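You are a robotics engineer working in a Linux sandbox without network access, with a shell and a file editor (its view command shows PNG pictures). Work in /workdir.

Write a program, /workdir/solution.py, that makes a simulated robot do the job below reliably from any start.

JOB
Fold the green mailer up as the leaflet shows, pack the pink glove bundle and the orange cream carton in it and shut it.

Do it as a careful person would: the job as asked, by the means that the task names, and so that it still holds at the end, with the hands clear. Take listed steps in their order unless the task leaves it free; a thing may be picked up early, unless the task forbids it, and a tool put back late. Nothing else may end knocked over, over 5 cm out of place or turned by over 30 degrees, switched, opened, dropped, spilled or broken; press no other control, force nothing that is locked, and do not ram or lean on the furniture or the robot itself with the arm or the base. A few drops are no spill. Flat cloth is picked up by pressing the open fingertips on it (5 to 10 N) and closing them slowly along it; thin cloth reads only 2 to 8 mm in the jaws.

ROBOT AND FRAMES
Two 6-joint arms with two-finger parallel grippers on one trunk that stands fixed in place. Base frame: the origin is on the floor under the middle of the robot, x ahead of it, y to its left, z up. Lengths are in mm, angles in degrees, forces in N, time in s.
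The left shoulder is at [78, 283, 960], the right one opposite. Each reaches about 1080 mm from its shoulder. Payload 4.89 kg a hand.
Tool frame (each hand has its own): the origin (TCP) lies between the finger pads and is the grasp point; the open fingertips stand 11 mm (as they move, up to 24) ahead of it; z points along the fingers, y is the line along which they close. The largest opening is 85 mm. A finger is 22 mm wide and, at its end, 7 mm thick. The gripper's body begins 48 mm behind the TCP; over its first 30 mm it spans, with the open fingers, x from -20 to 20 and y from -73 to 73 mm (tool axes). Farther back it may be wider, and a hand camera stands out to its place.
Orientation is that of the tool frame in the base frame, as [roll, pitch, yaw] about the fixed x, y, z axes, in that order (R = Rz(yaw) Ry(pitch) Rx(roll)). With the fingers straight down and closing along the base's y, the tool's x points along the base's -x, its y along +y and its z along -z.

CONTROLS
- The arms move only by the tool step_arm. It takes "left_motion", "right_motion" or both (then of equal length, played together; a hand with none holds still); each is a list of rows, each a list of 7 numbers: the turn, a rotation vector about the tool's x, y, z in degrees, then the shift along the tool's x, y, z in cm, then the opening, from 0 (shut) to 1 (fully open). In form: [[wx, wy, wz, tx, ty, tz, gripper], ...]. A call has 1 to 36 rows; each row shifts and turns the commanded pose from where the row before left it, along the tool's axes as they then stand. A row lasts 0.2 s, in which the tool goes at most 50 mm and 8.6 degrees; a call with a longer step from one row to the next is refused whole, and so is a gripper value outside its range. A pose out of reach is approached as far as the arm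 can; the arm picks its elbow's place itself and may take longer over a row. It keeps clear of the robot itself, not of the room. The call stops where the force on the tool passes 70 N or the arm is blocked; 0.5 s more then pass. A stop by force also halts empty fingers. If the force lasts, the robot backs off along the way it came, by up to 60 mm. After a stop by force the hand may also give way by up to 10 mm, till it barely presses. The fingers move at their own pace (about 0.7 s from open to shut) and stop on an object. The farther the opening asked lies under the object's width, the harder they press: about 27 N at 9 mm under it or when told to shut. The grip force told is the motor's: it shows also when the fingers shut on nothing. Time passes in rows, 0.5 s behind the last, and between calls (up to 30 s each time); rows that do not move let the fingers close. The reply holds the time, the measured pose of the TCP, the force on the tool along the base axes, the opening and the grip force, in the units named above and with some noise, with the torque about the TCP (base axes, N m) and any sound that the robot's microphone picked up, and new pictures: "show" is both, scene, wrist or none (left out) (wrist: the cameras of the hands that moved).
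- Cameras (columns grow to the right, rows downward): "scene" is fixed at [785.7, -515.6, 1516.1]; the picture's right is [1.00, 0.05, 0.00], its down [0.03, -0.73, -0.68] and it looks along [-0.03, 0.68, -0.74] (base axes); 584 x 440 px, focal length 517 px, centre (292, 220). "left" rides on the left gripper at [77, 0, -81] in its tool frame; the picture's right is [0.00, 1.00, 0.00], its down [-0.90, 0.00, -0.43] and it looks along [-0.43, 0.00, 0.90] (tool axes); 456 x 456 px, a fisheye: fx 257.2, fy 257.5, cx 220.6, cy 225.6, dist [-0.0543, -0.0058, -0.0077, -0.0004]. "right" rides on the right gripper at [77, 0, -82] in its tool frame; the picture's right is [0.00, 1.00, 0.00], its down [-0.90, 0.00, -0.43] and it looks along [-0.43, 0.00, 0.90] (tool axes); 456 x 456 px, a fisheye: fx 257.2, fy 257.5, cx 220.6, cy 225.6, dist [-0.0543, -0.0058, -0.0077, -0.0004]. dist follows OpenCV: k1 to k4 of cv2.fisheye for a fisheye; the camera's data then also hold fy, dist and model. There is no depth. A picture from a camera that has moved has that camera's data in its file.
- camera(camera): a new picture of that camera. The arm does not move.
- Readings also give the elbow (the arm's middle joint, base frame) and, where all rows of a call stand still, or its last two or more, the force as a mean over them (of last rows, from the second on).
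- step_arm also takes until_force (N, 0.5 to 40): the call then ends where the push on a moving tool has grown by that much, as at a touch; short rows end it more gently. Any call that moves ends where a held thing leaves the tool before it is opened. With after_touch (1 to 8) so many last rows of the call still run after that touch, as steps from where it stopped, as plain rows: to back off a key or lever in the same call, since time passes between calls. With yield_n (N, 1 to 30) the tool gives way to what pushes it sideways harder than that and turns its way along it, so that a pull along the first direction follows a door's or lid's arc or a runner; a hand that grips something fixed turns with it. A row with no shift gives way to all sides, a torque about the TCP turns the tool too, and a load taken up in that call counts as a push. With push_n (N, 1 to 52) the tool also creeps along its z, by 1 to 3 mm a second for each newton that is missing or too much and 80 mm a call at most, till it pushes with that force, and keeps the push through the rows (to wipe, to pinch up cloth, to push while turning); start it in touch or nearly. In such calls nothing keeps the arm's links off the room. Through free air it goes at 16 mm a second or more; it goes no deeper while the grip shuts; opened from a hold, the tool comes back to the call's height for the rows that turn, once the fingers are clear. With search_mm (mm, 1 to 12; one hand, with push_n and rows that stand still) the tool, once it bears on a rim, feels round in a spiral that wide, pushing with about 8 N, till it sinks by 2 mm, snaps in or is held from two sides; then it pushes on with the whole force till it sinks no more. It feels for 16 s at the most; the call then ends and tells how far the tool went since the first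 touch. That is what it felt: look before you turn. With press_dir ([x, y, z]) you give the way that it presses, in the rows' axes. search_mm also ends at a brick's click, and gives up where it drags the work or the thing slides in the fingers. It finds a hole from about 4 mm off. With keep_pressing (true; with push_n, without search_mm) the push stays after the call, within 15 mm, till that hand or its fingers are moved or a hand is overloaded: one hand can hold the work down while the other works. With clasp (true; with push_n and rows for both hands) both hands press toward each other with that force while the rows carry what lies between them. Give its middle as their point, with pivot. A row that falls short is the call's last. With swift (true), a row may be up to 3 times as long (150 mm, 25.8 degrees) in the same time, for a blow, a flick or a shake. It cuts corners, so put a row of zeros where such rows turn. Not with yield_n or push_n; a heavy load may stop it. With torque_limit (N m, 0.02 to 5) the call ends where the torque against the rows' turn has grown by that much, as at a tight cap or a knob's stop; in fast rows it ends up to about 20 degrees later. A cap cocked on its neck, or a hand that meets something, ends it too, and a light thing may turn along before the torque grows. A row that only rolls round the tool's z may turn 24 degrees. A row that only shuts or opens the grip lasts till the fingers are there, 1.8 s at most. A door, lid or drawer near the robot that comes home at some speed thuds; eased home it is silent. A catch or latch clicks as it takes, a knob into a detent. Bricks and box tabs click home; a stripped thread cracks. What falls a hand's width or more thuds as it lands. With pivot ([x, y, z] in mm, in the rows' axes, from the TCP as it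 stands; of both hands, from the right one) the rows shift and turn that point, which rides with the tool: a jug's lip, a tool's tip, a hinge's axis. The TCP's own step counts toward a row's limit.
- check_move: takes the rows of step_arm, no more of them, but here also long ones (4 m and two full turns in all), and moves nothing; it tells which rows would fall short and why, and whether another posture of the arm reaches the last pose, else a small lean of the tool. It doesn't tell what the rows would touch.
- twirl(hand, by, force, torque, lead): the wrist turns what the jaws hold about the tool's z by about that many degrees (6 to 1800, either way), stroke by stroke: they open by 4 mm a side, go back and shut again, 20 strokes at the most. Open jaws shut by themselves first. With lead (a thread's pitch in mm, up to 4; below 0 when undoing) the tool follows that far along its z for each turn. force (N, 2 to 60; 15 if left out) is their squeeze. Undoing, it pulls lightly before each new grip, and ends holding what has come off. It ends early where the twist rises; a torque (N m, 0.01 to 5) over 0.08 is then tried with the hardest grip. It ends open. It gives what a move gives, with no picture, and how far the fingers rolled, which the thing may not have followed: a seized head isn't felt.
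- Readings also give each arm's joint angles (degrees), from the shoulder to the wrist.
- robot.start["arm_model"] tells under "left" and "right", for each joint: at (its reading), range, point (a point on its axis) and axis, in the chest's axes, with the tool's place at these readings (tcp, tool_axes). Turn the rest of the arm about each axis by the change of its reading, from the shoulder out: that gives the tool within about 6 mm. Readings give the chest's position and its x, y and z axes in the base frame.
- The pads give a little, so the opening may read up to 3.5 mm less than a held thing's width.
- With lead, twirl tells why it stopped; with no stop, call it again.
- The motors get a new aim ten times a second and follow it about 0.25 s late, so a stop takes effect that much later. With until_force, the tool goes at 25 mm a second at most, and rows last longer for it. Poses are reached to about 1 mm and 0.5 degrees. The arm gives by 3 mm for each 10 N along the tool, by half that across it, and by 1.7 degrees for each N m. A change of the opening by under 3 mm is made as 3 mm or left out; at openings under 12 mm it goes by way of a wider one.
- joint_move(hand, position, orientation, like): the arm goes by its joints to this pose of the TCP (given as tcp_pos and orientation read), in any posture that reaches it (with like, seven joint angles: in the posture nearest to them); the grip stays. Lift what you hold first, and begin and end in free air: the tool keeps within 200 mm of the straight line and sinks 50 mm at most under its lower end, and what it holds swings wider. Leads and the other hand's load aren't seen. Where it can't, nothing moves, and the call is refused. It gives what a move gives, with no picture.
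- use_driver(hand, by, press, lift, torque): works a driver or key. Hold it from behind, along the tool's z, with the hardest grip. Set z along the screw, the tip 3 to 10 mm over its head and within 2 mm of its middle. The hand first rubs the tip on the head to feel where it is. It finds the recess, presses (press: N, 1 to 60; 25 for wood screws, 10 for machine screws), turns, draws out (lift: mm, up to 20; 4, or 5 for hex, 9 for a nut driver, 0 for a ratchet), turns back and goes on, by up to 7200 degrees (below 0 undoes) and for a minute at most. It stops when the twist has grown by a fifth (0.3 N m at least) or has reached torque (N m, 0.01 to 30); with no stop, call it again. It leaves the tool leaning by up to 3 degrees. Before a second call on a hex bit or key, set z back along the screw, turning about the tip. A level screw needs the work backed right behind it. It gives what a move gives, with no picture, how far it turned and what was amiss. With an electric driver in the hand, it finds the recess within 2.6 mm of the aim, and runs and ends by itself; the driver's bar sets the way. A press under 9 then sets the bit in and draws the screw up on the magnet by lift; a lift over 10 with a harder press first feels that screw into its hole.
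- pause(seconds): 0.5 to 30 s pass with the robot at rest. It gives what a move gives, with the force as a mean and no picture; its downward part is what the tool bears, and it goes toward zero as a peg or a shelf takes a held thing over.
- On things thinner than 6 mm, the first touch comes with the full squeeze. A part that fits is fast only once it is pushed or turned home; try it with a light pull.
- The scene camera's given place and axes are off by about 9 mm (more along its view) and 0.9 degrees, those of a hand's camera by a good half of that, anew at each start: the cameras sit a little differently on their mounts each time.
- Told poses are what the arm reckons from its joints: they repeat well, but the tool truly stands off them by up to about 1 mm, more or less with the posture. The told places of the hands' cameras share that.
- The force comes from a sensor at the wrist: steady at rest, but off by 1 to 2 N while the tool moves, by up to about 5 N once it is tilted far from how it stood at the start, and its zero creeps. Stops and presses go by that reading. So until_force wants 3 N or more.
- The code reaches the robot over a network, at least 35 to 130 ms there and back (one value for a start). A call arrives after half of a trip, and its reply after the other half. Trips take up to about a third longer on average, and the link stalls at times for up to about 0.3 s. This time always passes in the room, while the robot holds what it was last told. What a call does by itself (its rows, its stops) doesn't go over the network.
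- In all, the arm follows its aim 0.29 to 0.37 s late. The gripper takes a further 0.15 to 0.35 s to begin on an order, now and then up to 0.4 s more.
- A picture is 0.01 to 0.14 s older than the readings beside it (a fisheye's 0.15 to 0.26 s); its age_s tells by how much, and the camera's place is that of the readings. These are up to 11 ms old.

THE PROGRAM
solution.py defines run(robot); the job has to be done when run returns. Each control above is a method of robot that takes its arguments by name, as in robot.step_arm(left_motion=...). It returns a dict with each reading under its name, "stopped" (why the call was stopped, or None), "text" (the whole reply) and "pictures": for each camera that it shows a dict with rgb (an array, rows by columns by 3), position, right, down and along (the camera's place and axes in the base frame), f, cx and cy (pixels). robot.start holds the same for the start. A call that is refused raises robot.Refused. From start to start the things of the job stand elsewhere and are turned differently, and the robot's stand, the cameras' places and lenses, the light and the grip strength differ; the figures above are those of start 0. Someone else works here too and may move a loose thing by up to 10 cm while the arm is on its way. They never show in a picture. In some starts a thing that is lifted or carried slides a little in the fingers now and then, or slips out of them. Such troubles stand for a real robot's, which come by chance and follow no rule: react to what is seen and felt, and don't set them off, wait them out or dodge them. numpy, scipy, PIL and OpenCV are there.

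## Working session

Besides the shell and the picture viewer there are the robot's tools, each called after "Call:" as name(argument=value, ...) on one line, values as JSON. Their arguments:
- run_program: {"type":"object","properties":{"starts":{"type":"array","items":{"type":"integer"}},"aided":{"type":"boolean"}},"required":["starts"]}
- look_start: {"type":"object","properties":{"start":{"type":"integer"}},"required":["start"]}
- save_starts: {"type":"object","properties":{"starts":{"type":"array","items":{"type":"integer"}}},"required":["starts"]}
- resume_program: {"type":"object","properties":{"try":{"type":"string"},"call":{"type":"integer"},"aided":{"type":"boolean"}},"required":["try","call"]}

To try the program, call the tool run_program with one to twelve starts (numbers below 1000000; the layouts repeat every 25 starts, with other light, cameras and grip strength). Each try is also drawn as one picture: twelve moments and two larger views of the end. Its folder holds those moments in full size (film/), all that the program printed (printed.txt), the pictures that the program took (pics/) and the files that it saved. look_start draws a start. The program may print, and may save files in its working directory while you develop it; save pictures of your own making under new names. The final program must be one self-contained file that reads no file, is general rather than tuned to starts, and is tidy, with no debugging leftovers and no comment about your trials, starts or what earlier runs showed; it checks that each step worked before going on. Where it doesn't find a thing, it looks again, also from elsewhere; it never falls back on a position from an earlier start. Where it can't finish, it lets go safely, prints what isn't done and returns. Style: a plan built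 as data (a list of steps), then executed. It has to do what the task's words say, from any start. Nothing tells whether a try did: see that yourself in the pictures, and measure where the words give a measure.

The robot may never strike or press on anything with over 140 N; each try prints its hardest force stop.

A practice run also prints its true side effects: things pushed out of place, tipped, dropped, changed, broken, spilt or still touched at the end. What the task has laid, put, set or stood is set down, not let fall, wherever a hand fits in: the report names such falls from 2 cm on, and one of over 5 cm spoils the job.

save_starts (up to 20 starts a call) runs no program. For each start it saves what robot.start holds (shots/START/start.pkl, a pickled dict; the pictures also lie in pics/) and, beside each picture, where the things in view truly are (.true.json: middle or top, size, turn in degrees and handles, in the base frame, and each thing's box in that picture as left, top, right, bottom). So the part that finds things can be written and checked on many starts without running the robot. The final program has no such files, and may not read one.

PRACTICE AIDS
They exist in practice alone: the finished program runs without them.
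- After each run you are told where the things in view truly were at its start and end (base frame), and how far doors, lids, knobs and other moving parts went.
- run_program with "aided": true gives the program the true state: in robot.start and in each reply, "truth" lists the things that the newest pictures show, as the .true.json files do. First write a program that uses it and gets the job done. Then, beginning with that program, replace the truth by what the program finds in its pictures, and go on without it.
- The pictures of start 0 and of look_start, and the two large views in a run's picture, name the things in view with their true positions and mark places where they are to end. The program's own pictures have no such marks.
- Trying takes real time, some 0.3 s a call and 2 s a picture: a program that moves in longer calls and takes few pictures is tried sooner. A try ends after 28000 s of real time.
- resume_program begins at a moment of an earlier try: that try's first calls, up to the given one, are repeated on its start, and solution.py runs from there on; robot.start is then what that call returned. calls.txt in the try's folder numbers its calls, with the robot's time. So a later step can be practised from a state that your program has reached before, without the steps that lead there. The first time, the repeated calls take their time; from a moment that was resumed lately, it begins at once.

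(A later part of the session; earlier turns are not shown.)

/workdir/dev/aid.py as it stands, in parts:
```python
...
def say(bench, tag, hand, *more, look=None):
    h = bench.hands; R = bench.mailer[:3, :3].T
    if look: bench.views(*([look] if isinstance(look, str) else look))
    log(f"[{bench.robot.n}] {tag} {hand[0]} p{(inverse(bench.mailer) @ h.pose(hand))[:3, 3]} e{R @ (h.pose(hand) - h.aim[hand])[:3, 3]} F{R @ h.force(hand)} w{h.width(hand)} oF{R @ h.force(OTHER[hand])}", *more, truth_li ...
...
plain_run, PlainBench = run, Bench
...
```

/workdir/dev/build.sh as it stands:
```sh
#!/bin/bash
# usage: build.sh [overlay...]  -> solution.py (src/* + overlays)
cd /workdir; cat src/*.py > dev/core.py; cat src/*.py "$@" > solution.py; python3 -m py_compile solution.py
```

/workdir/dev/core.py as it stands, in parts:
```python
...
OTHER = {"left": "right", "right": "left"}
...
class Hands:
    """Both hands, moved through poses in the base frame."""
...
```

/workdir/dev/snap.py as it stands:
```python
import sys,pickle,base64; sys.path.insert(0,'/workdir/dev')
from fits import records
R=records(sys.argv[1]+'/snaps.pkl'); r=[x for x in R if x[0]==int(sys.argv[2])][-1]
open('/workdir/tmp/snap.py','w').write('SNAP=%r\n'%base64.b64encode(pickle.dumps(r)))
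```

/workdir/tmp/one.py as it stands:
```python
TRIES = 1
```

```bash
cd /workdir; cat src/70_packing.py; cat dev/aid.py; cat dev/key.sh dev/lg.sh
```

```text
# ---------------------------------------------------------------- packing

CARRY = WALL + 18       # height of a carried thing's underside
DRAW = 42               # how far a thing that lies out of reach is drawn nearer
GRASPS = (              # the hand's lean, its offset toward the thing's near end, and its slant toward the arm
    (0, 0, 0), (15, 0, 0), (30, 0, 0), (38, 10, 0), (38, 22, 0), (38, 22, 4), (38, 25, 8))


def find(bench, good):
    """Look for a thing with all cameras, and if need be from above the tray and from above the box."""
    behind = moved(bench.mailer, 150 * X)
    for hand, point in ((None, None), (bench.tray_hand, bench.tray_middle), (bench.near_hand, behind)):
        if hand and (lookout := next(bench.lookouts(hand, point + 80 * Z), None)) is not None:
            bench.park(OTHER[hand])
            bench.travel(hand, lookout, 260, WIDE)
        sightings = [bench.sighted(good, view) for view in bench.views("scene", *SIDE)]
        for pose, share in sorted(sightings, key=lambda sighting: -sighting[1]):
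            if share > 0.4 and (inverse(bench.edge) @ pose)[0, 3] > 0:
                return pose
    raise Failed(f"the {good.name} is not in sight")


def grasp_on(bench, hand, good, pose):
    """The most upright grasp across a thing that the hand reaches."""
    way = pose[:3, 3] - bench.hands.arms[hand].base
    pose = pose if way @ pose[:3, 0] > 0 else pose @ turn(Z, 180)
    for lean, offset, slant in GRASPS:
        slant *= np.sign(way @ pose[:3, 1])
        axes = spin(X, slant) @ pointing(slant, lean, 180)
        grasp = pose @ tips_on(np.array([-offset, 0, 3 if lean else 7.5]), Z, axes, good.width + 12)
        if bench.reaches(hand, [shift(8 * unit(way)) @ raised(grasp, 45), grasp]):
            return grasp
    return None


def side_of(bench, pose):
    return "left" if (inverse(bench.mailer) @ pose)[1, 3] > 0 else "right"


def nudge(bench, hand, point, axes, change):
    """Press the fingertips on what lies at this point and slide it by this change of pose."""
    hands, tips = bench.hands, tips_on(point, Z, axes)
    bench.travel(hand, raised(tips, 30), CARRY + 30, 0)
    hands.go(hand, [raised(tips, 2)], pace=5, until_force=6)
    hands.press(hand, 9, rest=6)
    say(bench, "nudging", hand, (hands.pose(hand) - tips)[:3, 3], look=hand)
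    hands.press(hand, 9, [change @ hands.aim[hand]], pace=5, swing=3)
    say(bench, "nudged", hand, (hands.pose(hand) - tips)[:3, 3], look=hand)
    bench.lift_off(hand, CARRY)


def draw_nearer(bench, hand, good, pose, view):
    """Slide a far thing toward the hand's arm; with its tray, if it lies on that. Gives its new pose."""
    on_tray = pose[2, 3] > bench.state["z"]
    way = bearing(pose[:3, 3] - bench.hands.arms[hand].base)
    lengthwise = pose[:3, 0] * np.sign(pose[:3, 0] @ heading(way))
    change = shift(-DRAW * (lengthwise if on_tray and bench.drawn else heading(way)))
    spots = [moved(pose, good.height * Z) + share * change[:3, 3] for share in (0.2, 0.5)]
    if with_tray := on_tray and not bench.drawn:
        ring = np.array([12 * heading(angle) for angle in range(0, 360, 30)])
        spots = bench.tray_middle - 38 * heading(way) + sorted(product(range(-90, 91, 6), range(-90, 91, 6), [0]),
                                                               key=np.linalg.norm)
        spots = spots[view.sample(view.blue, view.project(bench.state, spots[:, None] + ring)).min(axis=1) > 0.5]
    for lean, spot in product((30, 45, 58), spots[:20]):
        axes = pointing(way, lean, 180 if lean < 50 else 90 * SIDE[hand])
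        if bench.reaches(hand, [raised(tips_on(spot, Z, axes), height) for height in (CARRY, 0)]):
            nudge(bench, hand, spot, axes, change)
            if with_tray:
                bench.drawn, bench.tray = True, moved(change, bench.tray)
            return change @ pose
    raise Failed(f"the {good.name} lies out of reach")


def pick(bench, hand, good, pose):
    """Look closely, take the thing gently by its sides and lift it."""
    hands = bench.hands
    for _ in range(9):
        if (grasp := grasp_on(bench, hand, good, pose)) is not None:
            hover = raised(grasp, 45)
        else:
            base = hands.arms[hand].base * (1, 1, 0) + bench.state["z"] * Z
            way = pose[:3, 3] - base
            hover = frame(pointing(bearing(way), 30, 180), base + 850 * unit(way) + 160 * Z)
        crossing = side_of(bench, hands.aim[hand]) != side_of(bench, pose)
        bench.travel(hand, hover, 260 if crossing else 120, good.width + 24)
        view, = bench.views(hand)
        seen, share = bench.sighted(good, view)
        say(bench, f"close look {share:.2f}", hand, share and seen[:3, 3], (inverse(pose) @ hover)[:3, 2] * 100, look=hand)
        if share < 0.6:
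            pose = find(bench, good)
        elif np.linalg.norm((seen - pose)[:3, 3]) > 8:
            pose = seen
        elif (grasp := grasp_on(bench, hand, good, seen)) is None:
            pose = draw_nearer(bench, hand, good, seen, view)
        else:
            break
    else:
        raise Failed(f"the {good.name} keeps eluding the hand")
    bench.travel(hand, raised(grasp, 30))
    if hands.go(hand, [grasp], pace=6, until_force=8) and hands.pose(hand)[2, 3] > grasp[2, 3] + 3:
        raise Failed(f"the fingers do not get down beside the {good.name}")
    for opening in range(good.width - 2, good.height - 6, -3):
        hands.grip(hand, opening)
        if hands.holds(hand):
            break
    say(bench, "gripped", hand, hands.reply[f"{hand}_grasp_force"])
    bench.loads[hand] = inverse(seen) @ grasp
    hands.go(hand, [raised(grasp, 40)], pace=15, laden=True)
    if not hands.holds(hand):
        raise Failed(f"the {good.name} is not in the hand")


def lower(bench, hand, goal):
    """Lower what the hand holds till it bears. Tells whether that is at its goal."""
    hands = bench.hands
    hands.go(hand, [raised(goal, 25)], pace=5, until_force=6, laden=True)
    hands.go(hand, [raised(goal, -3)], pace=3, until_force=5, laden=True)
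    say(bench, "down", hand, hands.pose(hand)[2, 3] - goal[2, 3], look=hand)
    return hands.pose(hand)[2, 3] - goal[2, 3] < 18


def release(bench, hand, spread):
    bench.hands.grip(hand, min(WIDE, bench.hands.width(hand) + spread))
    bench.loads.pop(hand, None)


def lay_nearer(bench, hand):
    """Lay what the hand holds on a free place between the tray and the box."""
    things = [view.blue | GLOVES.pixels(view) | CARTON.pixels(view) for view in bench.seen]
    taken = np.vstack([bench.tray, bench.rims(), patches(bench.seen, things, bench.state)[0]])
    held = bench.loads[hand]
    ends = moved(inverse(bench.edge), [bench.tray_middle, bench.mailer[:3, 3]])[:, 1]
    spots = [bench.edge @ shift((inset, along, 0)) for inset in (70, 100, 130) for along in np.linspace(*ends, 25)]
    for spot in sorted(spots, key=lambda spot: -min(100, clearance(spot[:3, 3], taken)))[:12]:
        for goal in (spot @ held, spot @ turn(Z, 180) @ held):
            if goal[:3, 2] @ spot[:3, 0] > -0.01 and bench.reaches(hand, [raised(goal, 45), goal]):
                bench.travel(hand, raised(goal, 45), pace=25, laden=True)
                lower(bench, hand, goal)
                release(bench, hand, 20)
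                bench.lift_off(hand, CARRY)
                return
    raise Failed("there is no free place to lay a thing down")


def way_in(bench, hand, held, side):
    """Tool poses that bring a held thing from this side round the lid's wing and into the box, if within reach."""
    s = SIDE[side]
    held = turn(Z, 180 * (held[0, 0] > 0)) @ held       # the hand's camera trails
    stations = (((35, s * 170, CARRY), 45), ((-45, s * 88, CARRY), 45), ((-58, s * 35, CARRY), 80),
                ((-8, 0, CARRY), 90), ((0, 0, bench.stack), 90), ((10, 0, CARRY), 90))
    *path, beyond = (bench.mailer @ frame(spin(Z, -s * yaw), place) @ held for place, yaw in stations)
    return path if held[2, 2] < -0.999 and bench.reaches(hand, [*path, beyond]) else None


def leave_box(bench, hand):
    axes = bench.hands.aim[hand][:3, :3]
    bench.hands.go(hand, [frame(axes, moved(bench.mailer, (x, 0, CARRY + 30))) for x in (-8, -80)], pace=15)
    bench.watch(hand)


def put_in(bench, hand, side):
    """Carry what the hand holds into the box and set it down there. Tells whether that could be done."""
    if (path := way_in(bench, hand, bench.loads[hand], side)) is None:
        return False
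    bench.hands.travel(hand, path[0], path[0][2, 3], pace=25, laden=True)
    bench.measure("lid")
    if (path := way_in(bench, hand, bench.loads[hand], side)) is None:
        return False
    bench.hands.go(hand, path[:-1], pace=25, laden=True)
    if bench.measure() > 20 or not lower(bench, hand, path[-1]):
        bench.hands.go(hand, path[-2::-1], pace=25, laden=True)
        return False
    release(bench, hand, 6)
    bench.lift_off(hand, 30)
    leave_box(bench, hand)
    return True


def fetch(bench, good, pose):
    """Bring a thing into the box, or else nearer to it: it fits in only under an upright hand."""
    hand = side = side_of(bench, pose)
    for packer in (OTHER[side], side):
        grasp = grasp_on(bench, packer, good, pose)
        if grasp is not None and way_in(bench, packer, inverse(pose) @ grasp, side):
            hand = packer
    bench.watch(OTHER[hand], 170 if hand == side else 360)
    pick(bench, hand, good, pose)
    if not put_in(bench, hand, side):
        lay_nearer(bench, hand)


def pack(bench, good):
    """Lay a thing lengthwise in the middle of the box, where the lid's flap and wings pass it."""
    for _ in range(6):
        bench.measure("lid")
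        bench.check_place()
        pose = find(bench, good)
        lie = inverse(bench.mailer) @ pose
        say(bench, "found", "right", lie[:3, 3], round(bearing(lie[:, 0])))
        if not bench.in_box(pose):
            fetch(bench, good, pose)
        elif (abs(moved(lie, good.points)[:, :2]) > (45, 70)).any():
            hand, middle = bench.near_hand, frame(spin(Z, np.sign(lie[1, 0]) * 90), lie[2, 3] * Z)
            axes = bench.from_side(hand, 0)
            bench.travel(hand, frame(axes, moved(bench.mailer, (-80, 0, CARRY + 30))), 150, 12)
            nudge(bench, hand, moved(pose, good.height * Z), axes, bench.mailer @ middle @ inverse(pose))
            leave_box(bench, hand)
        else:
            bench.stack += good.height
            return
    raise Failed(f"the {good.name} does not lie in the box")


# ---- development overlay
import pickle, traceback
np.set_printoptions(precision=1, suppress=True, linewidth=200)
def log(*a):
    with open('log.txt', 'a') as f: print(*a, file=f)
def short(n): return ''.join(w[0] for w in n.split())
class Spy:
    def __init__(s, robot, n=0):
        s.r, s.start, s.Refused, s.n, s.seen, s.t = robot, robot.start, robot.Refused, n, {}, 0
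    def __getattr__(s, name):
        def call(**k):
            if name != 'camera': s.seen = {}
            r = getattr(s.r, name)(**k); s.n += 1; s.t = r.get('t', s.t)
            if name == 'camera': s.seen.update({t['name']: t for t in r.get('truth') or []})
            for l in r['text'].split('\n'):
                if any(w in l for w in ('sound', 'heard', 'click', 'thud')): log(f'   [{s.n}] ', l[:150])
            if r.get('stopped'): log(f'   [{s.n}] stopped', r['stopped'][:110])
            return r
        return call
def truth_line(bench):
    seen = bench.robot.seen; m = seen.get('green mailer')
    if not seen: return ''
    G = ''.join(f" {n[0]}({t['centre'][0]:.0f},{t['centre'][1]:.0f},{t['centre'][2]:.0f} y{wrapped(t['yaw'] + 90, 180):.0f} t{t.get('tilt')})" for n, t in seen.items() if n[:4] in ('pink', 'oran') and bench.state['tuck flap'])
    return G + ' TRUE ' + (f"{m['centre'][0]:.0f},{m['centre'][1]:.0f},{m['centre'][2]:.0f} y{wrapped(m['yaw'] + 90):.0f} t{m['tilt']} " if m else '') + ' '.join(f"{short(n[13:])}={t['now']:.0f}" for n, t in sorted(seen.items()) if 'now' in t and n.startswith('green') and abs(t['now']) > 1.6 and not (bench.state['left wall top'] and bench.state['right wall top'] and len(n.split()) == 5 and 'wing' not in n and abs(t['now'] - 90) < 7))
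def say(bench, tag, hand, *more, look=None):
    h = bench.hands; R = bench.mailer[:3, :3].T
    if look: bench.views(*([look] if isinstance(look, str) else look))
    log(f"[{bench.robot.n}] {tag} {hand[0]} p{(inverse(bench.mailer) @ h.pose(hand))[:3, 3]} e{R @ (h.pose(hand) - h.aim[hand])[:3, 3]} F{R @ h.force(hand)} w{h.width(hand)} oF{R @ h.force(OTHER[hand])}", *more, truth_line(bench) if look else '')
def note(bench, views, folds):
    s = bench.state
    log(f"[{bench.robot.n}] seen {s['x']:.1f},{s['y']:.1f},{s['z']:.1f} y{s['yaw']:.1f}", *[f'{short(n)}={s[n]:.1f}' for n in dict.fromkeys(folds)], 'misfit', *[f'{v.misfit(s):.3f}' for v in views], truth_line(bench))
    with open('fits.pkl', 'ab') as f: pickle.dump((bench.robot.n, [(v.camera, v.told) for v in views], dict(s)), f)
Bench.note = note
def snapshot(bench):
    d = {k: v for k, v in vars(bench).items() if k not in ('robot', 'hands', 'seen')}
    d['hands'] = {k: v for k, v in vars(bench.hands).items() if k not in ('robot', 'arms', 'reply', 'heard')}
    d['start'] = {k: bench.robot.start[k] for k in ('arm_model', 'chest axes', 'chest position')}
    with open('snaps.pkl', 'ab') as f: pickle.dump((bench.robot.n, d), f)
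SNAP, FIRST, LAST = None, 0, 99
import builtins
def print(*a, **k):
    if 'file' not in k: log('>>', *a)
    builtins.print(*a, **k)
plain_run, PlainBench = run, Bench
def run(robot):
    global PLAN, Bench
    robot = Spy(robot)
    if SNAP:
        import base64
        robot.n, d = pickle.loads(base64.b64decode(SNAP)); robot.start = {**robot.start, **d.pop('start')}
        def Bench(robot):
            bench = PlainBench(robot); vars(bench.hands).update(d.pop('hands')); vars(bench).update(d); return bench
    def logged(i, words, action):
        def step(bench, *args):
            try: action(bench, *args)
            except Exception as e:
                log(f'XX [{robot.n}]', '<'.join(f'{f.name}:{f.lineno}' for f in traceback.extract_tb(e.__traceback__)[:0:-1]), *[(inverse(bench.mailer) @ bench.hands.pose(h))[:3, 3] for h in SIDE]); raise
            snapshot(bench)
            log(f'== [{robot.n}] t={robot.t:.0f} #{i}', words)
            if action is survey: log('edge', round(bearing(bench.edge[:, 0])), 'n.p %.0f' % (bench.edge[:3, 3] @ bench.edge[:3, 0]), 'tray', bench.tray_middle, np.array(cv2.minAreaRect(bench.tray[:, :2].astype(np.float32))[1]))
        return step
    PLAN = [(w, logged(i, w, a), *rest) for i, (w, a, *rest) in enumerate(PLAN)][FIRST:LAST]
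    try: plain_run(robot)
    except Exception: log(traceback.format_exc()[-900:])
#!/bin/bash
# key.sh DIR... : one-glance digest of real runs
for d in "$@"; do python3 - "$d" <<'PY'
import sys,re
L=open(sys.argv[1]+'/log.txt').read().split('\n'); out=[]; last={}
def T(l,*k):
    t=l.split('TRUE')[-1]; return ','.join((re.search(rf' {x}=(-?\d+)',t) or [0,'?'])[1] for x in k)
for l in L:
    if 'TRUE' in l: last.update(dict(re.findall(r' (\w+)=(-?\d+)',l.split('TRUE')[-1])))
    n=(re.search(r'\[(\d+)\]',l) or [0,''])[1]; w=(re.search(r' w(-?[\d.]+)',l) or [0,''])[1]
    if '] front ' in l: out.append('front '+T(l,'fw','lfe'))
    elif l.startswith('==') and '#1 ' in l: out.append(f"rest {last.get('fw')},{last.get('lfe')} (saw {re.search(r'fw=([-0-9.]+)',prev)[1]})")
    elif '] squeeze' in l: out.append(f'sq{w}:'+T(l,'fw','bw',l.split()[2]+'wt'))
    elif 'heard' in l: out.append(l.split('heard:')[1].strip().replace('click','c'))
    elif '] down' in l: out.append('down %.0f'%float(re.search(r'oF\[.*?\] (\S+)',l)[1]))
    elif '] gripped' in l: out.append(f'grip{l.split()[2]}{w}')
    elif '] nudged' in l: out.append('nudge')
    elif l.startswith('XX') or l.startswith('>> C') or 'Error' in l: out.append('\n  '+re.sub(' +',' ',l)[:150]+'\n  '*l.startswith('>'))
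    elif 'stopped' in l and 'as much as' not in l: out.append(f'[{n}]'+('left' if 'left the tool' in l else l[12:110]))
    prev=l
print(sys.argv[1].split('/')[-1],[l for l in L if l.startswith('==')][-1][3:24],'|',' | '.join(out)); print('  last',' '.join(f'{k}={v}' for k,v in last.items() if abs(int(v)-90)>4))
PY
done
#!/bin/bash
# compact log: lg.sh FILE
sed 's/  */ /g; s/\[ /[/g; s/ \]/]/g; s/TRUE [0-9,-]* /T /' "$1" | cut -c1-230
```

```bash
cd /workdir; dev/lg.sh runs/030_start41/log.txt | tail -32; ls runs/030_start41 runs/030_start41/pics | tail -30; cat dev/pic.py; sed -n 470,480p runs/030_start41/calls.txt | cut -c1-300
```

```text
 [418] stopped stopped in row 10 (right hand): the force on the tool changed by as much as was asked; the commanded pose now 
[419] down r p[97.5 -179.7 28.1] e[0. 0. 0.] F[-0. 0.1 2.1] w39.7 oF[0.5 0.6 0.1] -0.13810737061282907 p(678,178,742 y-90 t0) o(774,-1,740 y42 t0) T y-2 t0 bw=89 fw=89 llw=89 l=-21 rlw=93
[428] seen 679.9,180.8,729.1 y-1.9 fw=89.6 bw=86.5 misfit 0.006 0.005 0.012 p(678,178,742 y-90 t0) o(774,-1,739 y42 t0) T y-2 t0 llw=89 rlw=93 tf=52
[431] seen 679.6,181.4,729.1 y-1.9 l=-17.9 fw=89.8 bw=87.1 misfit 0.004 0.005 0.012 p(678,178,742 y-90 t0) o(774,-1,739 y42 t0) T y-2 t0 llw=89 rlw=93 tf=52
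[434] found r p[-3.8 -169.9 170.] e[-0.5 1. -0.] F[-0.6 0.2 4.2] w85.3 oF[0.2 -0.1 -0.4] [99. -175.5 0.] 44 
[438] close look 0.97 r p[99.4 -175.1 73.3] e[0.4 0.4 0.1] F[0.1 -0.7 1.] w64.1 oF[0.9 -0.1 0.6] [774.1 -2. 729.1] [0. 0. -100.] p(678,178,742 y-90 t0) o(774,-1,739 y42 t0) T y-2 t0 llw=89 l=-21 rlw=93
[442] gripped r p[100.9 -180. 28.4] e[0.2 0.1 0.2] F[-0.3 -0.3 1.3] w39.1 oF[0.9 0.1 0.6] 13.7 
[447] seen 680.1,179.9,729.1 y-1.9 l=-16.3 fw=89.7 bw=86.2 misfit 0.017 0.005 0.000 p(678,178,742 y-90 t0) o(709,11,820 y43 t0) T y-2 t0 llw=89 l=-21 rlw=93
[451] seen 680.1,179.4,729.1 y-1.7 fw=89.5 bw=86.1 misfit 0.014 0.015 0.051 p(678,178,742 y-90 t0) o(672,181,817 y88 t0) T y-2 t0 bw=89 fw=89 llw=89 l=-21 rlw=93
 [453] stopped stopped in row 10 (right hand): the force on the tool changed by as much as was asked; the commanded pose now 
[454] down r p[0.6 1.2 52.1] e[0. 0. 0.] F[0. -1. 2.4] w39.1 oF[0.4 -0.3 0.] 3.1618926293871255 p(678,178,742 y-90 t0) o(681,180,761 y88 t0) T y-2 t0 bw=89 fw=89 llw=89 l=-21 rlw=93
[461] seen 679.6,181.3,729.1 y-1.8 l=-18.0 fw=89.9 bw=87.2 misfit 0.018 0.015 0.032 p(678,178,742 y-90 t0) o(681,180,760 y88 t0) T y-2 t0 llw=89 l=-21 rlw=93 tf=52
[464] found r p[-4.4 -172.2 169.9] e[-0.4 -0.1 -0.1] F[0.3 1.1 4.1] w85.3 oF[0.1 0.8 0.5] [0.7 2.7 20.7] 90 
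== [464] t=759 #14 pack the orange cream carton
[467] seen 679.7,181.4,729.1 y-1.9 l=-17.5 tf=51.1 fw=90.0 bw=87.0 misfit 0.018 0.016 0.034 p(678,178,742 y-90 t0) o(681,180,760 y88 t0) T y-2 t0 llw=89 l=-21 rlw=93 tf=52
[471] seen 679.6,181.0,729.1 y-1.8 fw=89.8 bw=87.0 misfit 0.005 0.014 0.024 p(678,178,742 y-90 t0) o(681,180,760 y88 t0) T y-2 t0 bw=89 fw=89 llw=89 l=-21 rlw=93 tf=52
[473] holding r p[-8.1 -101.8 81.8] e[0. 0. 0.] F[0.4 1.7 18.8] w60.3 oF[0.3 0.8 0.2] [-0.1 0.1 0.5] 
 [476] stopped stopped in row 10 (left hand): the force on the tool changed by as much as was asked; the commanded pose now l
XX [476] shut_lid:1184 [-44.5 -1.9 117.2] [-8.1 -101.8 81.7]
>> Could not shut the lid: something is in the lid's way
[487] seen 679.1,177.2,729.1 y-181.8 fw=89.2 bw=101.9 misfit 0.087 0.063 0.112 p(677,173,742 y-90 t0) o(680,175,760 y88 t0) T y-2 t0 bw=91 fw=89 llw=89 l=33 rlw=93 tf=60
>> Could not shut the lid: the right hand cannot reach its next place
[496] seen 679.2,177.5,729.1 y-182.0 fw=89.0 bw=101.6 misfit 0.093 0.064 0.118 p(677,173,742 y-90 t0) o(680,175,760 y88 t0) T y-2 t0 bw=91 fw=89 llw=89 l=33 rlw=93 tf=60
[499] seen 679.2,177.5,729.1 y-181.9 l=-14.6 tf=99.5 fw=89.1 bw=99.6 misfit 0.102 0.040 0.079 p(677,173,742 y-90 t0) o(680,175,760 y88 t0) T y-2 t0 bw=91 fw=89 llw=89 l=33 rlw=93 tf=60
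XX [499] travel:626<travel:746<arrive:751<hold_down:799<hold_rim:809<shut_lid:1167 [15.2 -169.9 170.1] [4. 170.5 170.1]
>> Could not shut the lid: the right hand cannot reach its next place
[508] seen 679.2,177.5,729.1 y-181.9 fw=89.0 bw=99.5 misfit 0.100 0.047 0.092 p(677,173,742 y-90 t0) o(680,175,760 y88 t0) T y-2 t0 bw=91 fw=89 llw=89 l=33 rlw=93 tf=60
[511] seen 679.1,177.5,729.1 y-181.8 l=-13.4 tf=109.1 fw=89.1 bw=99.0 misfit 0.092 0.046 0.080 p(677,173,742 y-90 t0) o(680,175,760 y88 t0) T y-2 t0 bw=91 fw=89 llw=89 l=33 rlw=93 tf=60
XX [511] travel:626<travel:746<arrive:751<hold_down:799<hold_rim:809<shut_lid:1167 [15.1 -170.7 169.9] [4.1 170.5 170.]
>> Could not shut the lid: the right hand cannot reach its next place
[520] seen 679.2,177.3,729.1 y-181.9 fw=88.9 bw=98.7 misfit 0.095 0.056 0.088 p(677,173,742 y-90 t0) o(680,175,760 y88 t0) T y-2 t0 bw=91 fw=89 llw=89 l=33 rlw=93 tf=60
>> Not done: shut the lid
522_scene.json
522_scene.png
523_left.json
523_left.png
524_right.json
524_right.png
525_scene.json
525_scene.png
526_left.json
526_left.png
527_right.json
527_right.png
534_scene.json
534_scene.png
535_left.json
535_left.png
536_right.json
536_right.png
537_scene.json
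537_scene.png
538_left.json
538_left.png
539_right.json
539_right.png
546_scene.json
546_scene.png
547_left.json
547_left.png
548_right.json
548_right.png
import sys,glob,re
# pic.py RUN CALL... -> picture files of these camera calls
def pic(run,call):
    calls=[l.split() for l in open(run+'/calls.txt') if l[0].isdigit()]; cams=[int(c[0]) for c in calls if c[-1]=='camera']
    F=sorted(glob.glob(run+'/pics/*.png'),key=lambda f:int(f.split('/')[-1].split('_')[0])); F=[f for f in F if '/000_' not in f]
    return F[cams.index(call)-len(cams)]
if __name__=='__main__': print(*[pic(sys.argv[1],int(c)) for c in sys.argv[2:]])
470 762.6 s camera
471 762.7 s camera
472 764.6 s step_arm
473 766.5 s step_arm
474 772.6 s step_arm
475 781.5 s step_arm
476 784.2 s step_arm
477 786.1 s step_arm
478 787.8 s step_arm
479 789.0 s step_arm
480 790.7 s step_arm
```

```bash
cd /workdir; cat src/10_geometry.py src/20_model.py; for r in 27 29 30 35 46; do dev/lg.sh runs/030_start$r/log.txt | tail -12 | grep -v '^==' | cut -c1-200| head -7; echo; done
```

```text
"""Fold a roll-end mailer from its flat blank, pack the two goods in it and shut it.

Lengths are in mm, angles in degrees and poses are 4 x 4 matrices. The mailer's frame lies on the
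table under the middle of its floor, with x toward the lid, y to the left and z up.
"""
import re
from contextlib import suppress
from itertools import islice, product

import cv2
import numpy as np
from scipy.optimize import least_squares
from scipy.spatial.transform import Rotation

X, Y, Z = np.eye(3)
SIDE = {"left": 1, "right": -1}
OTHER = {"left": "right", "right": "left"}


class Failed(Exception):
    """A step did not come out as it should."""


# ---------------------------------------------------------------- geometry

def unit(vector):
    vector = np.asarray(vector, float)
    return vector / (np.linalg.norm(vector, axis=-1, keepdims=True) + 1e-12)


def cos(angle):
    return np.cos(np.radians(angle))


def sin(angle):
    return np.sin(np.radians(angle))


def bearing(vector):
    return np.degrees(np.arctan2(vector[1], vector[0]))


def heading(angle):
    return np.array([cos(angle), sin(angle), 0.0])


def wrapped(angle, period=360):
    return (angle + period / 2) % period - period / 2


def frame(axes, origin):
    pose = np.eye(4)
    pose[:3, :3], pose[:3, 3] = axes, origin
    return pose


def shift(vector):
    return frame(np.eye(3), vector)


def spin(axis, angle):
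    return cv2.Rodrigues(np.radians(angle) * np.asarray(axis, float))[0]


def turn(axis, angle, about=(0, 0, 0)):
    axes = spin(axis, angle)
    return frame(axes, about - axes @ np.asarray(about, float))


def inverse(pose):
    return frame(pose[:3, :3].T, -pose[:3, :3].T @ pose[:3, 3])


def moved(pose, points):
    return np.asarray(points, float) @ pose[:3, :3].T + pose[:3, 3]


def twist(a, b):
    """The rotation vector from pose a to pose b, in a's axes."""
    return Rotation.from_matrix(a[:3, :3].T @ b[:3, :3]).as_rotvec(degrees=True)


def blend(a, b, share):
    return frame(a[:3, :3] @ spin(twist(a, b), share), a[:3, 3] + share * (b[:3, 3] - a[:3, 3]))


def gap(a, b):
    """The distance and the angle between two poses."""
    return np.linalg.norm(a[:3, 3] - b[:3, 3]), np.linalg.norm(twist(a, b))


def clearance(points, others):
    """The least distance, seen from above, between two sets of points."""
    return np.linalg.norm(np.atleast_2d(points)[:, None, :2] - others[:, :2], axis=2).min()


def steps(start, end, size):
    """Even steps of at most that size, without the start and with the end."""
    return np.linspace(start, end, 1 + max(1, int(np.ceil(abs(end - start) / size))))[1:]


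# ---------------------------------------------------------------- the mailer's shape

CARD = 2.7          # thickness of the board; creases turn about its middle
HALF_DEPTH = 56.5   # from the middle of the floor to the creases of the front and the back wall
HALF_WIDTH = 88.3   # and to the creases of the side walls
WALL = 63.0         # height of the walls
SIDE_PARTS = ("outer wall", "wall top", "inner wall")


class Panel:
    """A stiff piece of the blank as it lies flat: its outline and the crease it hangs on."""

    def __init__(self, outline, parent=None, crease=(0, 0), outward=X):
        self.parent = parent
        self.crease = np.array([*crease, CARD / 2])
        self.outward = outward
        self.axis = np.cross(outward, Z)
        corners = np.array(outline, float)
        if cv2.contourArea(corners.astype(np.float32), oriented=True) < 0:
            corners = corners[::-1]
        rim, marks, normals = [], [], []
        for a, b in zip(corners, np.roll(corners, -1, axis=0)):
            count = int(np.ceil(np.linalg.norm(b - a) / 5))
            rim += [a + (b - a) * i / count for i in range(0, count, 3)]
            marks += [a + (b - a) * (i + 0.5) / count for i in range(count)]
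            normals += [unit([b[1] - a[1], a[0] - b[0]])] * count
        self.rim, self.marks, self.normals = (np.pad(v, ((0, 0), (0, 1))) for v in (rim, marks, normals))


def blank_panels():
    """All panels by name, each after its parent."""
    def both_y(half):
        return half + [(x, -y) for x, y in reversed(half)]

    def both_x(half):
        return half + [(-x, y) for x, y in reversed(half)]

    d, w, rim = HALF_DEPTH, HALF_WIDTH, HALF_DEPTH + WALL
    flap = [(229.1, 72.5), (265.3, 72.3), (273.5, 70.1), (280.5, 65), (285, 57.5), (285.8, 48.8)]
    ear = [(60, 85), (117.4, 85), (115.6, 112), (101.4, 137), (63, 137), (60, 133)]
    wing = [(121.5, 77), (126.7, 92.9), (134.2, 104.1), (146.7, 116.2), (168.4, 130.8), (203.9, 130.7), (222.9, 77)]
    panels = {
        "floor": Panel(both_y([(-d, w), (d, w)])),
        "front wall": Panel(both_y([(9 - rim, 3), (-rim, 9), (-rim, 85), (-d, 85)]), "floor", (-d, 0), -X),
        "back wall": Panel(both_y([(d, 85), (rim, 85)]), "floor", (d, 0), X),
        "lid": Panel(both_y([(rim, 77), (229.1, 77)]), "back wall", (rim, 0), X),
        "tuck flap": Panel(both_y(flap), "lid", (229.1, 0), X),
    }
    for side, s in SIDE.items():
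        for name, parent, crease, outline in (
                ("front ear", "front wall", (-d, 85), [(-x, y) for x, y in ear]),
                ("back ear", "back wall", (d, 85), ear),
                ("lid wing", "lid", (rim, 77), wing),
                ("outer wall", "floor", (0, w), both_x([(57.9, w), (57.9, 151.4)])),
                ("wall top", f"{side} outer wall", (0, 151.4), both_x([(54, 151.4), (53.8, 158.1)])),
                ("inner wall", f"{side} wall top", (0, 158.1), both_x([(53.8, 158.1), (50.8, 218.6)]))):
            panels[f"{side} {name}"] = Panel(np.multiply(outline, (1, s)), parent, np.multiply(crease, (1, s)), s * Y)
    return panels


PANELS = blank_panels()


def mailer_frame(state):
    return frame(spin(Z, state["yaw"]), (state["x"], state["y"], state["z"]))


def panel_frames(state):
    """For each panel, the pose that takes it from the flat blank to its place in the room."""
    frames = {}
    for name, panel in PANELS.items():
        if panel.parent is None:
            frames[name] = mailer_frame(state)
        else:
            frames[name] = frames[panel.parent] @ turn(panel.axis, state[name], panel.crease)
    return frames


[387] seen 654.0,164.1,729.2 y-6.0 l=-19.1 fw=90.1 bw=88.5 misfit 0.019 0.013 0.019 p(655,163,742 y84 t0) o(654,163,760 y84 t0) T y-5 t0 fw=90 llw=91 l=-21 rlw=92 tf=52
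[390] found r p[8.7 -171.3 170.9] e[0.3 0. 0.9] F[-1.8 0. 1.6] w84.8 oF[-1.7 -0.5 1.5] [-1.4 2.4 20.7] 89 
[393] seen 654.0,164.1,729.2 y-6.1 l=-19.1 tf=53.3 fw=90.1 bw=88.5 misfit 0.020 0.015 0.020 p(655,163,742 y84 t0) o(654,163,760 y84 t0) T y-5 t0 fw=90 llw=91 l=-21 rlw=92 tf=52
[397] seen 653.9,163.9,729.2 y-5.9 fw=89.7 bw=88.6 misfit 0.018 0.012 0.030 p(655,163,742 y84 t0) o(654,163,760 y84 t0) T y-5 t0 bw=90 fw=90 llw=91 l=-21 rlw=92 tf=52
[399] holding r p[-8.5 -102.1 81.7] e[0. 0. 0.] F[-2.4 -0.8 19.9] w59.6 oF[-1.6 -0.9 1.9] [-0.5 -0.2 0.4] 
[403] lid 88 l p[-43.2 -0. 90.6] e[0.4 -0. -0.9] F[0.8 0.5 2.4] w38.4 oF[-2.2 -0.7 20.2] p(655,163,742 y84 t0) o(654,163,760 y84 t0) T y-5 t0 fw=89 llw=91 l=88 rlw=92 tf=92
[405] pressed l p[-43.3 -0.1 85.6] e[0. 0. 0.] F[0.6 1.2 8.9] w38.4 oF[-2. -0.7 19.4] p(655,163,742 y84 t0) o(654,163,760 y84 t0) T y-5 t0 fw=89 llw=91 l=91 rlw=92 tf=88

[409] seen 646.9,172.6,730.7 y2.3 l=-17.5 fw=89.4 bw=86.6 misfit 0.040 0.018 0.014 p(644,170,742 y-87 t0) o(648,171,760 y-88 t0) T y2 t0 bw=89 fw=89 llw=87 l=-22 rlw=94 tf=52
[412] found r p[-17.8 -170.8 169.9] e[-0.8 -0.3 -0.1] F[2.2 -1.8 -3.3] w85.2 oF[-0.5 0.4 -0.8] [-0.8 2.6 20.7] 89 
[415] seen 646.7,172.7,730.7 y2.4 l=-16.6 tf=51.6 fw=89.5 bw=86.2 misfit 0.040 0.018 0.014 p(644,170,742 y-87 t0) o(648,171,760 y-88 t0) T y2 t0 bw=89 fw=89 llw=87 l=-22 rlw=94 tf=52
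[419] seen 647.2,172.0,730.7 y2.4 fw=89.4 bw=86.3 misfit 0.031 0.017 0.013 p(644,170,742 y-87 t0) o(648,171,760 y-88 t0) T y2 t0 bw=89 fw=89 llw=87 l=-22 rlw=94 tf=52
[421] holding r p[-7.7 -102.5 80.1] e[0. 0. 0.] F[2.7 -2.9 19.4] w60.5 oF[-0.2 0.5 -1.3] [0.4 -0.6 -1.2] 
[425] lid 88 l p[-43.2 0.1 92.1] e[0.4 0.1 0.6] F[0.9 0.4 2.7] w38.0 oF[2.4 -3.6 18.9] p(644,170,742 y-87 t0) o(647,171,760 y-88 t0) T y2 t0 fw=89 llw=89 l=86 rlw=94 tf=93
[427] pressed l p[-43.3 0.1 85.] e[0. 0. 0.] F[-0.6 -0.1 5.4] w38.0 oF[2.9 -3.4 19.2] p(644,170,742 y-87 t0) o(647,171,760 y-88 t0) T y2 t0 fw=89 llw=89 l=91 rlw=94 tf=88

[466] seen 644.9,169.7,728.7 y-1.1 l=-17.3 fw=89.8 bw=87.1 misfit 0.009 0.015 0.012 p(644,167,742 y89 t0) o(645,168,760 y89 t0) T y-1 t0 bw=89 fw=89 llw=91 l=-21 rlw=92 tf=52
[469] found r p[-6.8 -170.8 169.8] e[-0.5 -0.5 -0.2] F[-0.1 2.5 0.9] w85.2 oF[-1. -0.8 -1.4] [-1.1 4.8 20.7] 90 
[472] seen 645.0,169.7,728.7 y-1.3 l=-17.1 tf=50.3 fw=89.8 bw=87.0 misfit 0.009 0.014 0.012 p(644,167,742 y89 t0) o(645,168,760 y89 t0) T y-1 t0 bw=89 fw=89 llw=91 l=-21 rlw=92 tf=52
[476] seen 645.4,169.9,728.7 y-1.1 fw=89.3 bw=87.2 misfit 0.008 0.015 0.015 p(644,167,742 y89 t0) o(645,168,760 y89 t0) T y-1 t0 bw=89 fw=89 llw=91 l=-21 rlw=92 tf=52
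[478] holding r p[-8.6 -101.5 82.5] e[0. 0. 0.] F[-0.9 3.5 19.1] w60.4 oF[-1.1 -0.7 -0.9] [-0.5 0.4 1.2] 
[482] lid 88 l p[-43.2 0.3 91.3] e[0.5 0.3 -0.1] F[0.4 0. 2.7] w38.0 oF[-1.1 3.3 19.] p(644,167,742 y89 t0) o(645,168,760 y89 t0) T y-1 t0 fw=89 llw=91 l=88 rlw=92 tf=92
[484] pressed l p[-42.5 0.3 85.7] e[0. 0. 0.] F[0.2 0. 9.5] w38.4 oF[-0.6 3.4 18.8] p(644,167,742 y89 t0) o(645,168,760 y89 t0) T y-1 t0 fw=89 llw=91 l=91 rlw=92 tf=88

[383] seen 512.8,-3.3,729.1 y-3.2 l=-20.1 fw=89.3 bw=88.1 misfit 0.017 0.050 0.019 p(511,-6,742 y86 t0) o(513,-7,760 y86 t0) T y-3 t0 bw=89 fw=89 llw=92 l=-20 rlw=94 tf=51
[386] found r p[-0.7 -170.2 170.1] e[0.1 -0.5 0.1] F[-0.5 -0.3 -3.3] w85.3 oF[0.5 1.6 -0.1] [3.7 -2.6 20.7] 89 
[389] seen 512.9,-3.3,729.1 y-3.2 l=-19.4 tf=54.4 fw=89.1 bw=87.9 misfit 0.017 0.051 0.018 p(511,-6,742 y86 t0) o(513,-7,760 y86 t0) T y-3 t0 bw=89 fw=89 llw=92 l=-20 rlw=94 tf=51
[393] seen 513.3,-3.1,729.1 y-3.8 fw=89.4 bw=87.9 misfit 0.017 0.044 0.018 p(511,-6,742 y86 t0) o(513,-7,760 y86 t0) T y-3 t0 bw=89 fw=89 llw=92 l=-20 rlw=94 tf=51
[395] holding l p[-7.9 100.9 81.7] e[0. 0. 0.] F[-3.8 1.8 19.7] w60.9 oF[-0.4 0.1 -3.7] [0.1 -1. 0.4] 
[399] lid 88 r p[-43.7 -0.6 91.6] e[-0.1 -0.6 0.1] F[1.3 0.4 2.2] w38.4 oF[-2.9 1.4 19.1] p(512,-6,742 y86 t0) o(513,-7,760 y86 t0) T y-3 t0 fw=89 llw=92 l=87 rlw=94 tf=92
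[401] pressed r p[-43.1 -0.8 85.6] e[0. 0. 0.] F[-0.4 -0.7 6.8] w38.9 oF[-2.8 1.6 18.9] p(512,-6,742 y86 t0) o(513,-7,760 y86 t0) T y-3 t0 fw=89 llw=92 l=91 rlw=94 tf=88

[386] seen 603.7,-1.1,728.2 y-2.3 l=-20.6 fw=89.1 bw=88.3 misfit 0.021 0.043 0.018 p(601,-6,742 y88 t0) o(602,-4,760 y88 t0) T y-2 t0 bw=89 fw=89 llw=91 l=-21 rlw=93 tf=52
[389] found r p[-2.1 -172.1 171.1] e[0.8 -0.1 1.1] F[-1.3 -2.1 -2.6] w85.2 oF[-2.6 1.4 0.7] [-1.4 3.1 20.7] 89 
[392] seen 603.8,-1.2,728.2 y-2.3 l=-20.3 tf=53.6 fw=89.1 bw=88.3 misfit 0.021 0.042 0.015 p(601,-6,742 y88 t0) o(602,-4,760 y88 t0) T y-2 t0 bw=89 fw=89 llw=91 l=-21 rlw=93 tf=52
[396] seen 604.8,-1.2,728.2 y-2.7 fw=88.5 bw=88.7 misfit 0.020 0.037 0.014 p(601,-6,742 y88 t0) o(602,-4,760 y88 t0) T y-2 t0 bw=89 fw=89 llw=91 l=-21 rlw=93 tf=52
[398] holding l p[-7.2 101.9 80.3] e[0. 0. 0.] F[-8.9 2.7 21.2] w60.8 oF[-0.8 -1.8 -2.8] [0.8 -0. -0.9] 
[402] lid 88 r p[-44.4 -0.5 91.7] e[-0.8 -0.5 0.3] F[-0. 0.2 3.6] w38.0 oF[-6.3 2.3 21.2] p(601,-6,742 y88 t0) o(602,-4,760 y88 t0) T y-2 t0 bw=91 fw=89 llw=91 l=88 rlw=93 tf=92
[404] pressed r p[-43.8 -0.6 86.7] e[0. 0. 0.] F[1.1 -1.6 8.6] w38.5 oF[-5.8 2.2 20.6] p(601,-6,742 y88 t0) o(602,-4,760 y88 t0) T y-2 t0 fw=89 llw=91 l=91 rlw=93 tf=88
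```

```bash
cd /workdir; grep -E '^\[(467|471|487)\]' runs/030_start41/log.txt | cut -c1-250; cat tmp/one.py; python3 dev/snap.py runs/030_start41 464; cat > tmp/dbg.py <<'EOF'
FIRST=15; TRIES=1
plain_go = Hands.go
def go(self, hand, path, opening=None, **o):
    if o.get('until_force') != 30: return plain_go(self, hand, path, opening, **o)
    n = len(path)
    cuts = [0, n-20, n-17, n-15, n-14, n-13, n-12, n-11, n-10, n-6, n]
    for a, b in zip(cuts, cuts[1:]):
        r = plain_go(self, hand, path[a:b], opening, **o)
        say(BENCH, f'piece {b-n}', hand, look=(OTHER[hand], 'scene'))
        if r: return r
    return False
Hands.go = go
old_init = PlainBench.__init__
def init(self, robot):
    global BENCH
    old_init(self, robot); BENCH = self
PlainBench.__init__ = init
EOF
dev/build.sh dev/aid.py tmp/snap.py tmp/dbg.py
```

```text
[467] seen 679.7,181.4,729.1 y-1.9 l=-17.5 tf=51.1 fw=90.0 bw=87.0 misfit 0.018 0.016 0.034  p(678,178,742 y-90 t0) o(681,180,760 y88 t0) TRUE 680,181,731 y-2 t0 llw=89 l=-21 rlw=93 tf=52
[471] seen 679.6,181.0,729.1 y-1.8 fw=89.8 bw=87.0 misfit 0.005 0.014 0.024  p(678,178,742 y-90 t0) o(681,180,760 y88 t0) TRUE 680,181,731 y-2 t0 bw=89 fw=89 llw=89 l=-21 rlw=93 tf=52
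[487] seen 679.1,177.2,729.1 y-181.8 fw=89.2 bw=101.9 misfit 0.087 0.063 0.112  p(677,173,742 y-90 t0) o(680,175,760 y88 t0) TRUE 679,177,731 y-2 t0 bw=91 fw=89 llw=89 l=33 rlw=93 tf=60
TRIES = 1
```

Call:
resume_program(try="030_start41", call=464, aided=true)

```text
start 41: the simulator could not run this start; take another
```

```bash
cd /workdir; ls runs | tail -8; ls runs/031* 2>/dev/null
```

```text
029_start4
030_start27
030_start29
030_start30
030_start35
030_start41
030_start46
031_start41
printed.txt
solution.py
```

```bash
cd /workdir; cut -c1-300 runs/031_start41/printed.txt | head; ls runs | tr '\n' ' '; ls runs/030_start41/film; grep -n '' runs/030_start41/calls.txt | sed -n '1,3p;472,490p' | cut -c1-200
```

```text
003_start19 004_start14 005_start14 006_start14 006_start18 006_start7 007_start14 007_start18 008_start14 009_start14 010_start18 010_start19 011_start19 012_start14 013_start14 014_start14 015_start14 016_start14 017_start14 018_start14 019_start14 020_start14 021_start14 022_start14 023_start14 024_start14 025_start14 026_start17 026_start22 026_start4 027_start17 027_start22 027_start4 028_start22 029_start0 029_start1 029_start22 029_start4 030_start27 030_start29 030_start30 030_start35 030_start41 030_start46 031_start41 00_0s.png
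01_102s.png
02_239s.png
03_412s.png
04_524s.png
05_589s.png
06_660s.png
07_721s.png
08_743s.png
09_763s.png
10_826s.png
11_866s.png
1:1 0.1 s camera
2:2 1.9 s step_arm
3:3 2.0 s camera
472:472 764.6 s step_arm
473:473 766.5 s step_arm
474:474 772.6 s step_arm
475:475 781.5 s step_arm
476:476 784.2 s step_arm
477:477 786.1 s step_arm
478:478 787.8 s step_arm
479:479 789.0 s step_arm
480:480 790.7 s step_arm
481:481 794.2 s step_arm
482:482 797.7 s step_arm
483:483 802.0 s step_arm
484:484 805.6 s step_arm
485:485 805.6 s camera
486:486 805.7 s camera
487:487 805.7 s camera
488:488 809.0 s step_arm
489:489 810.6 s step_arm
490:490 814.1 s step_arm
```

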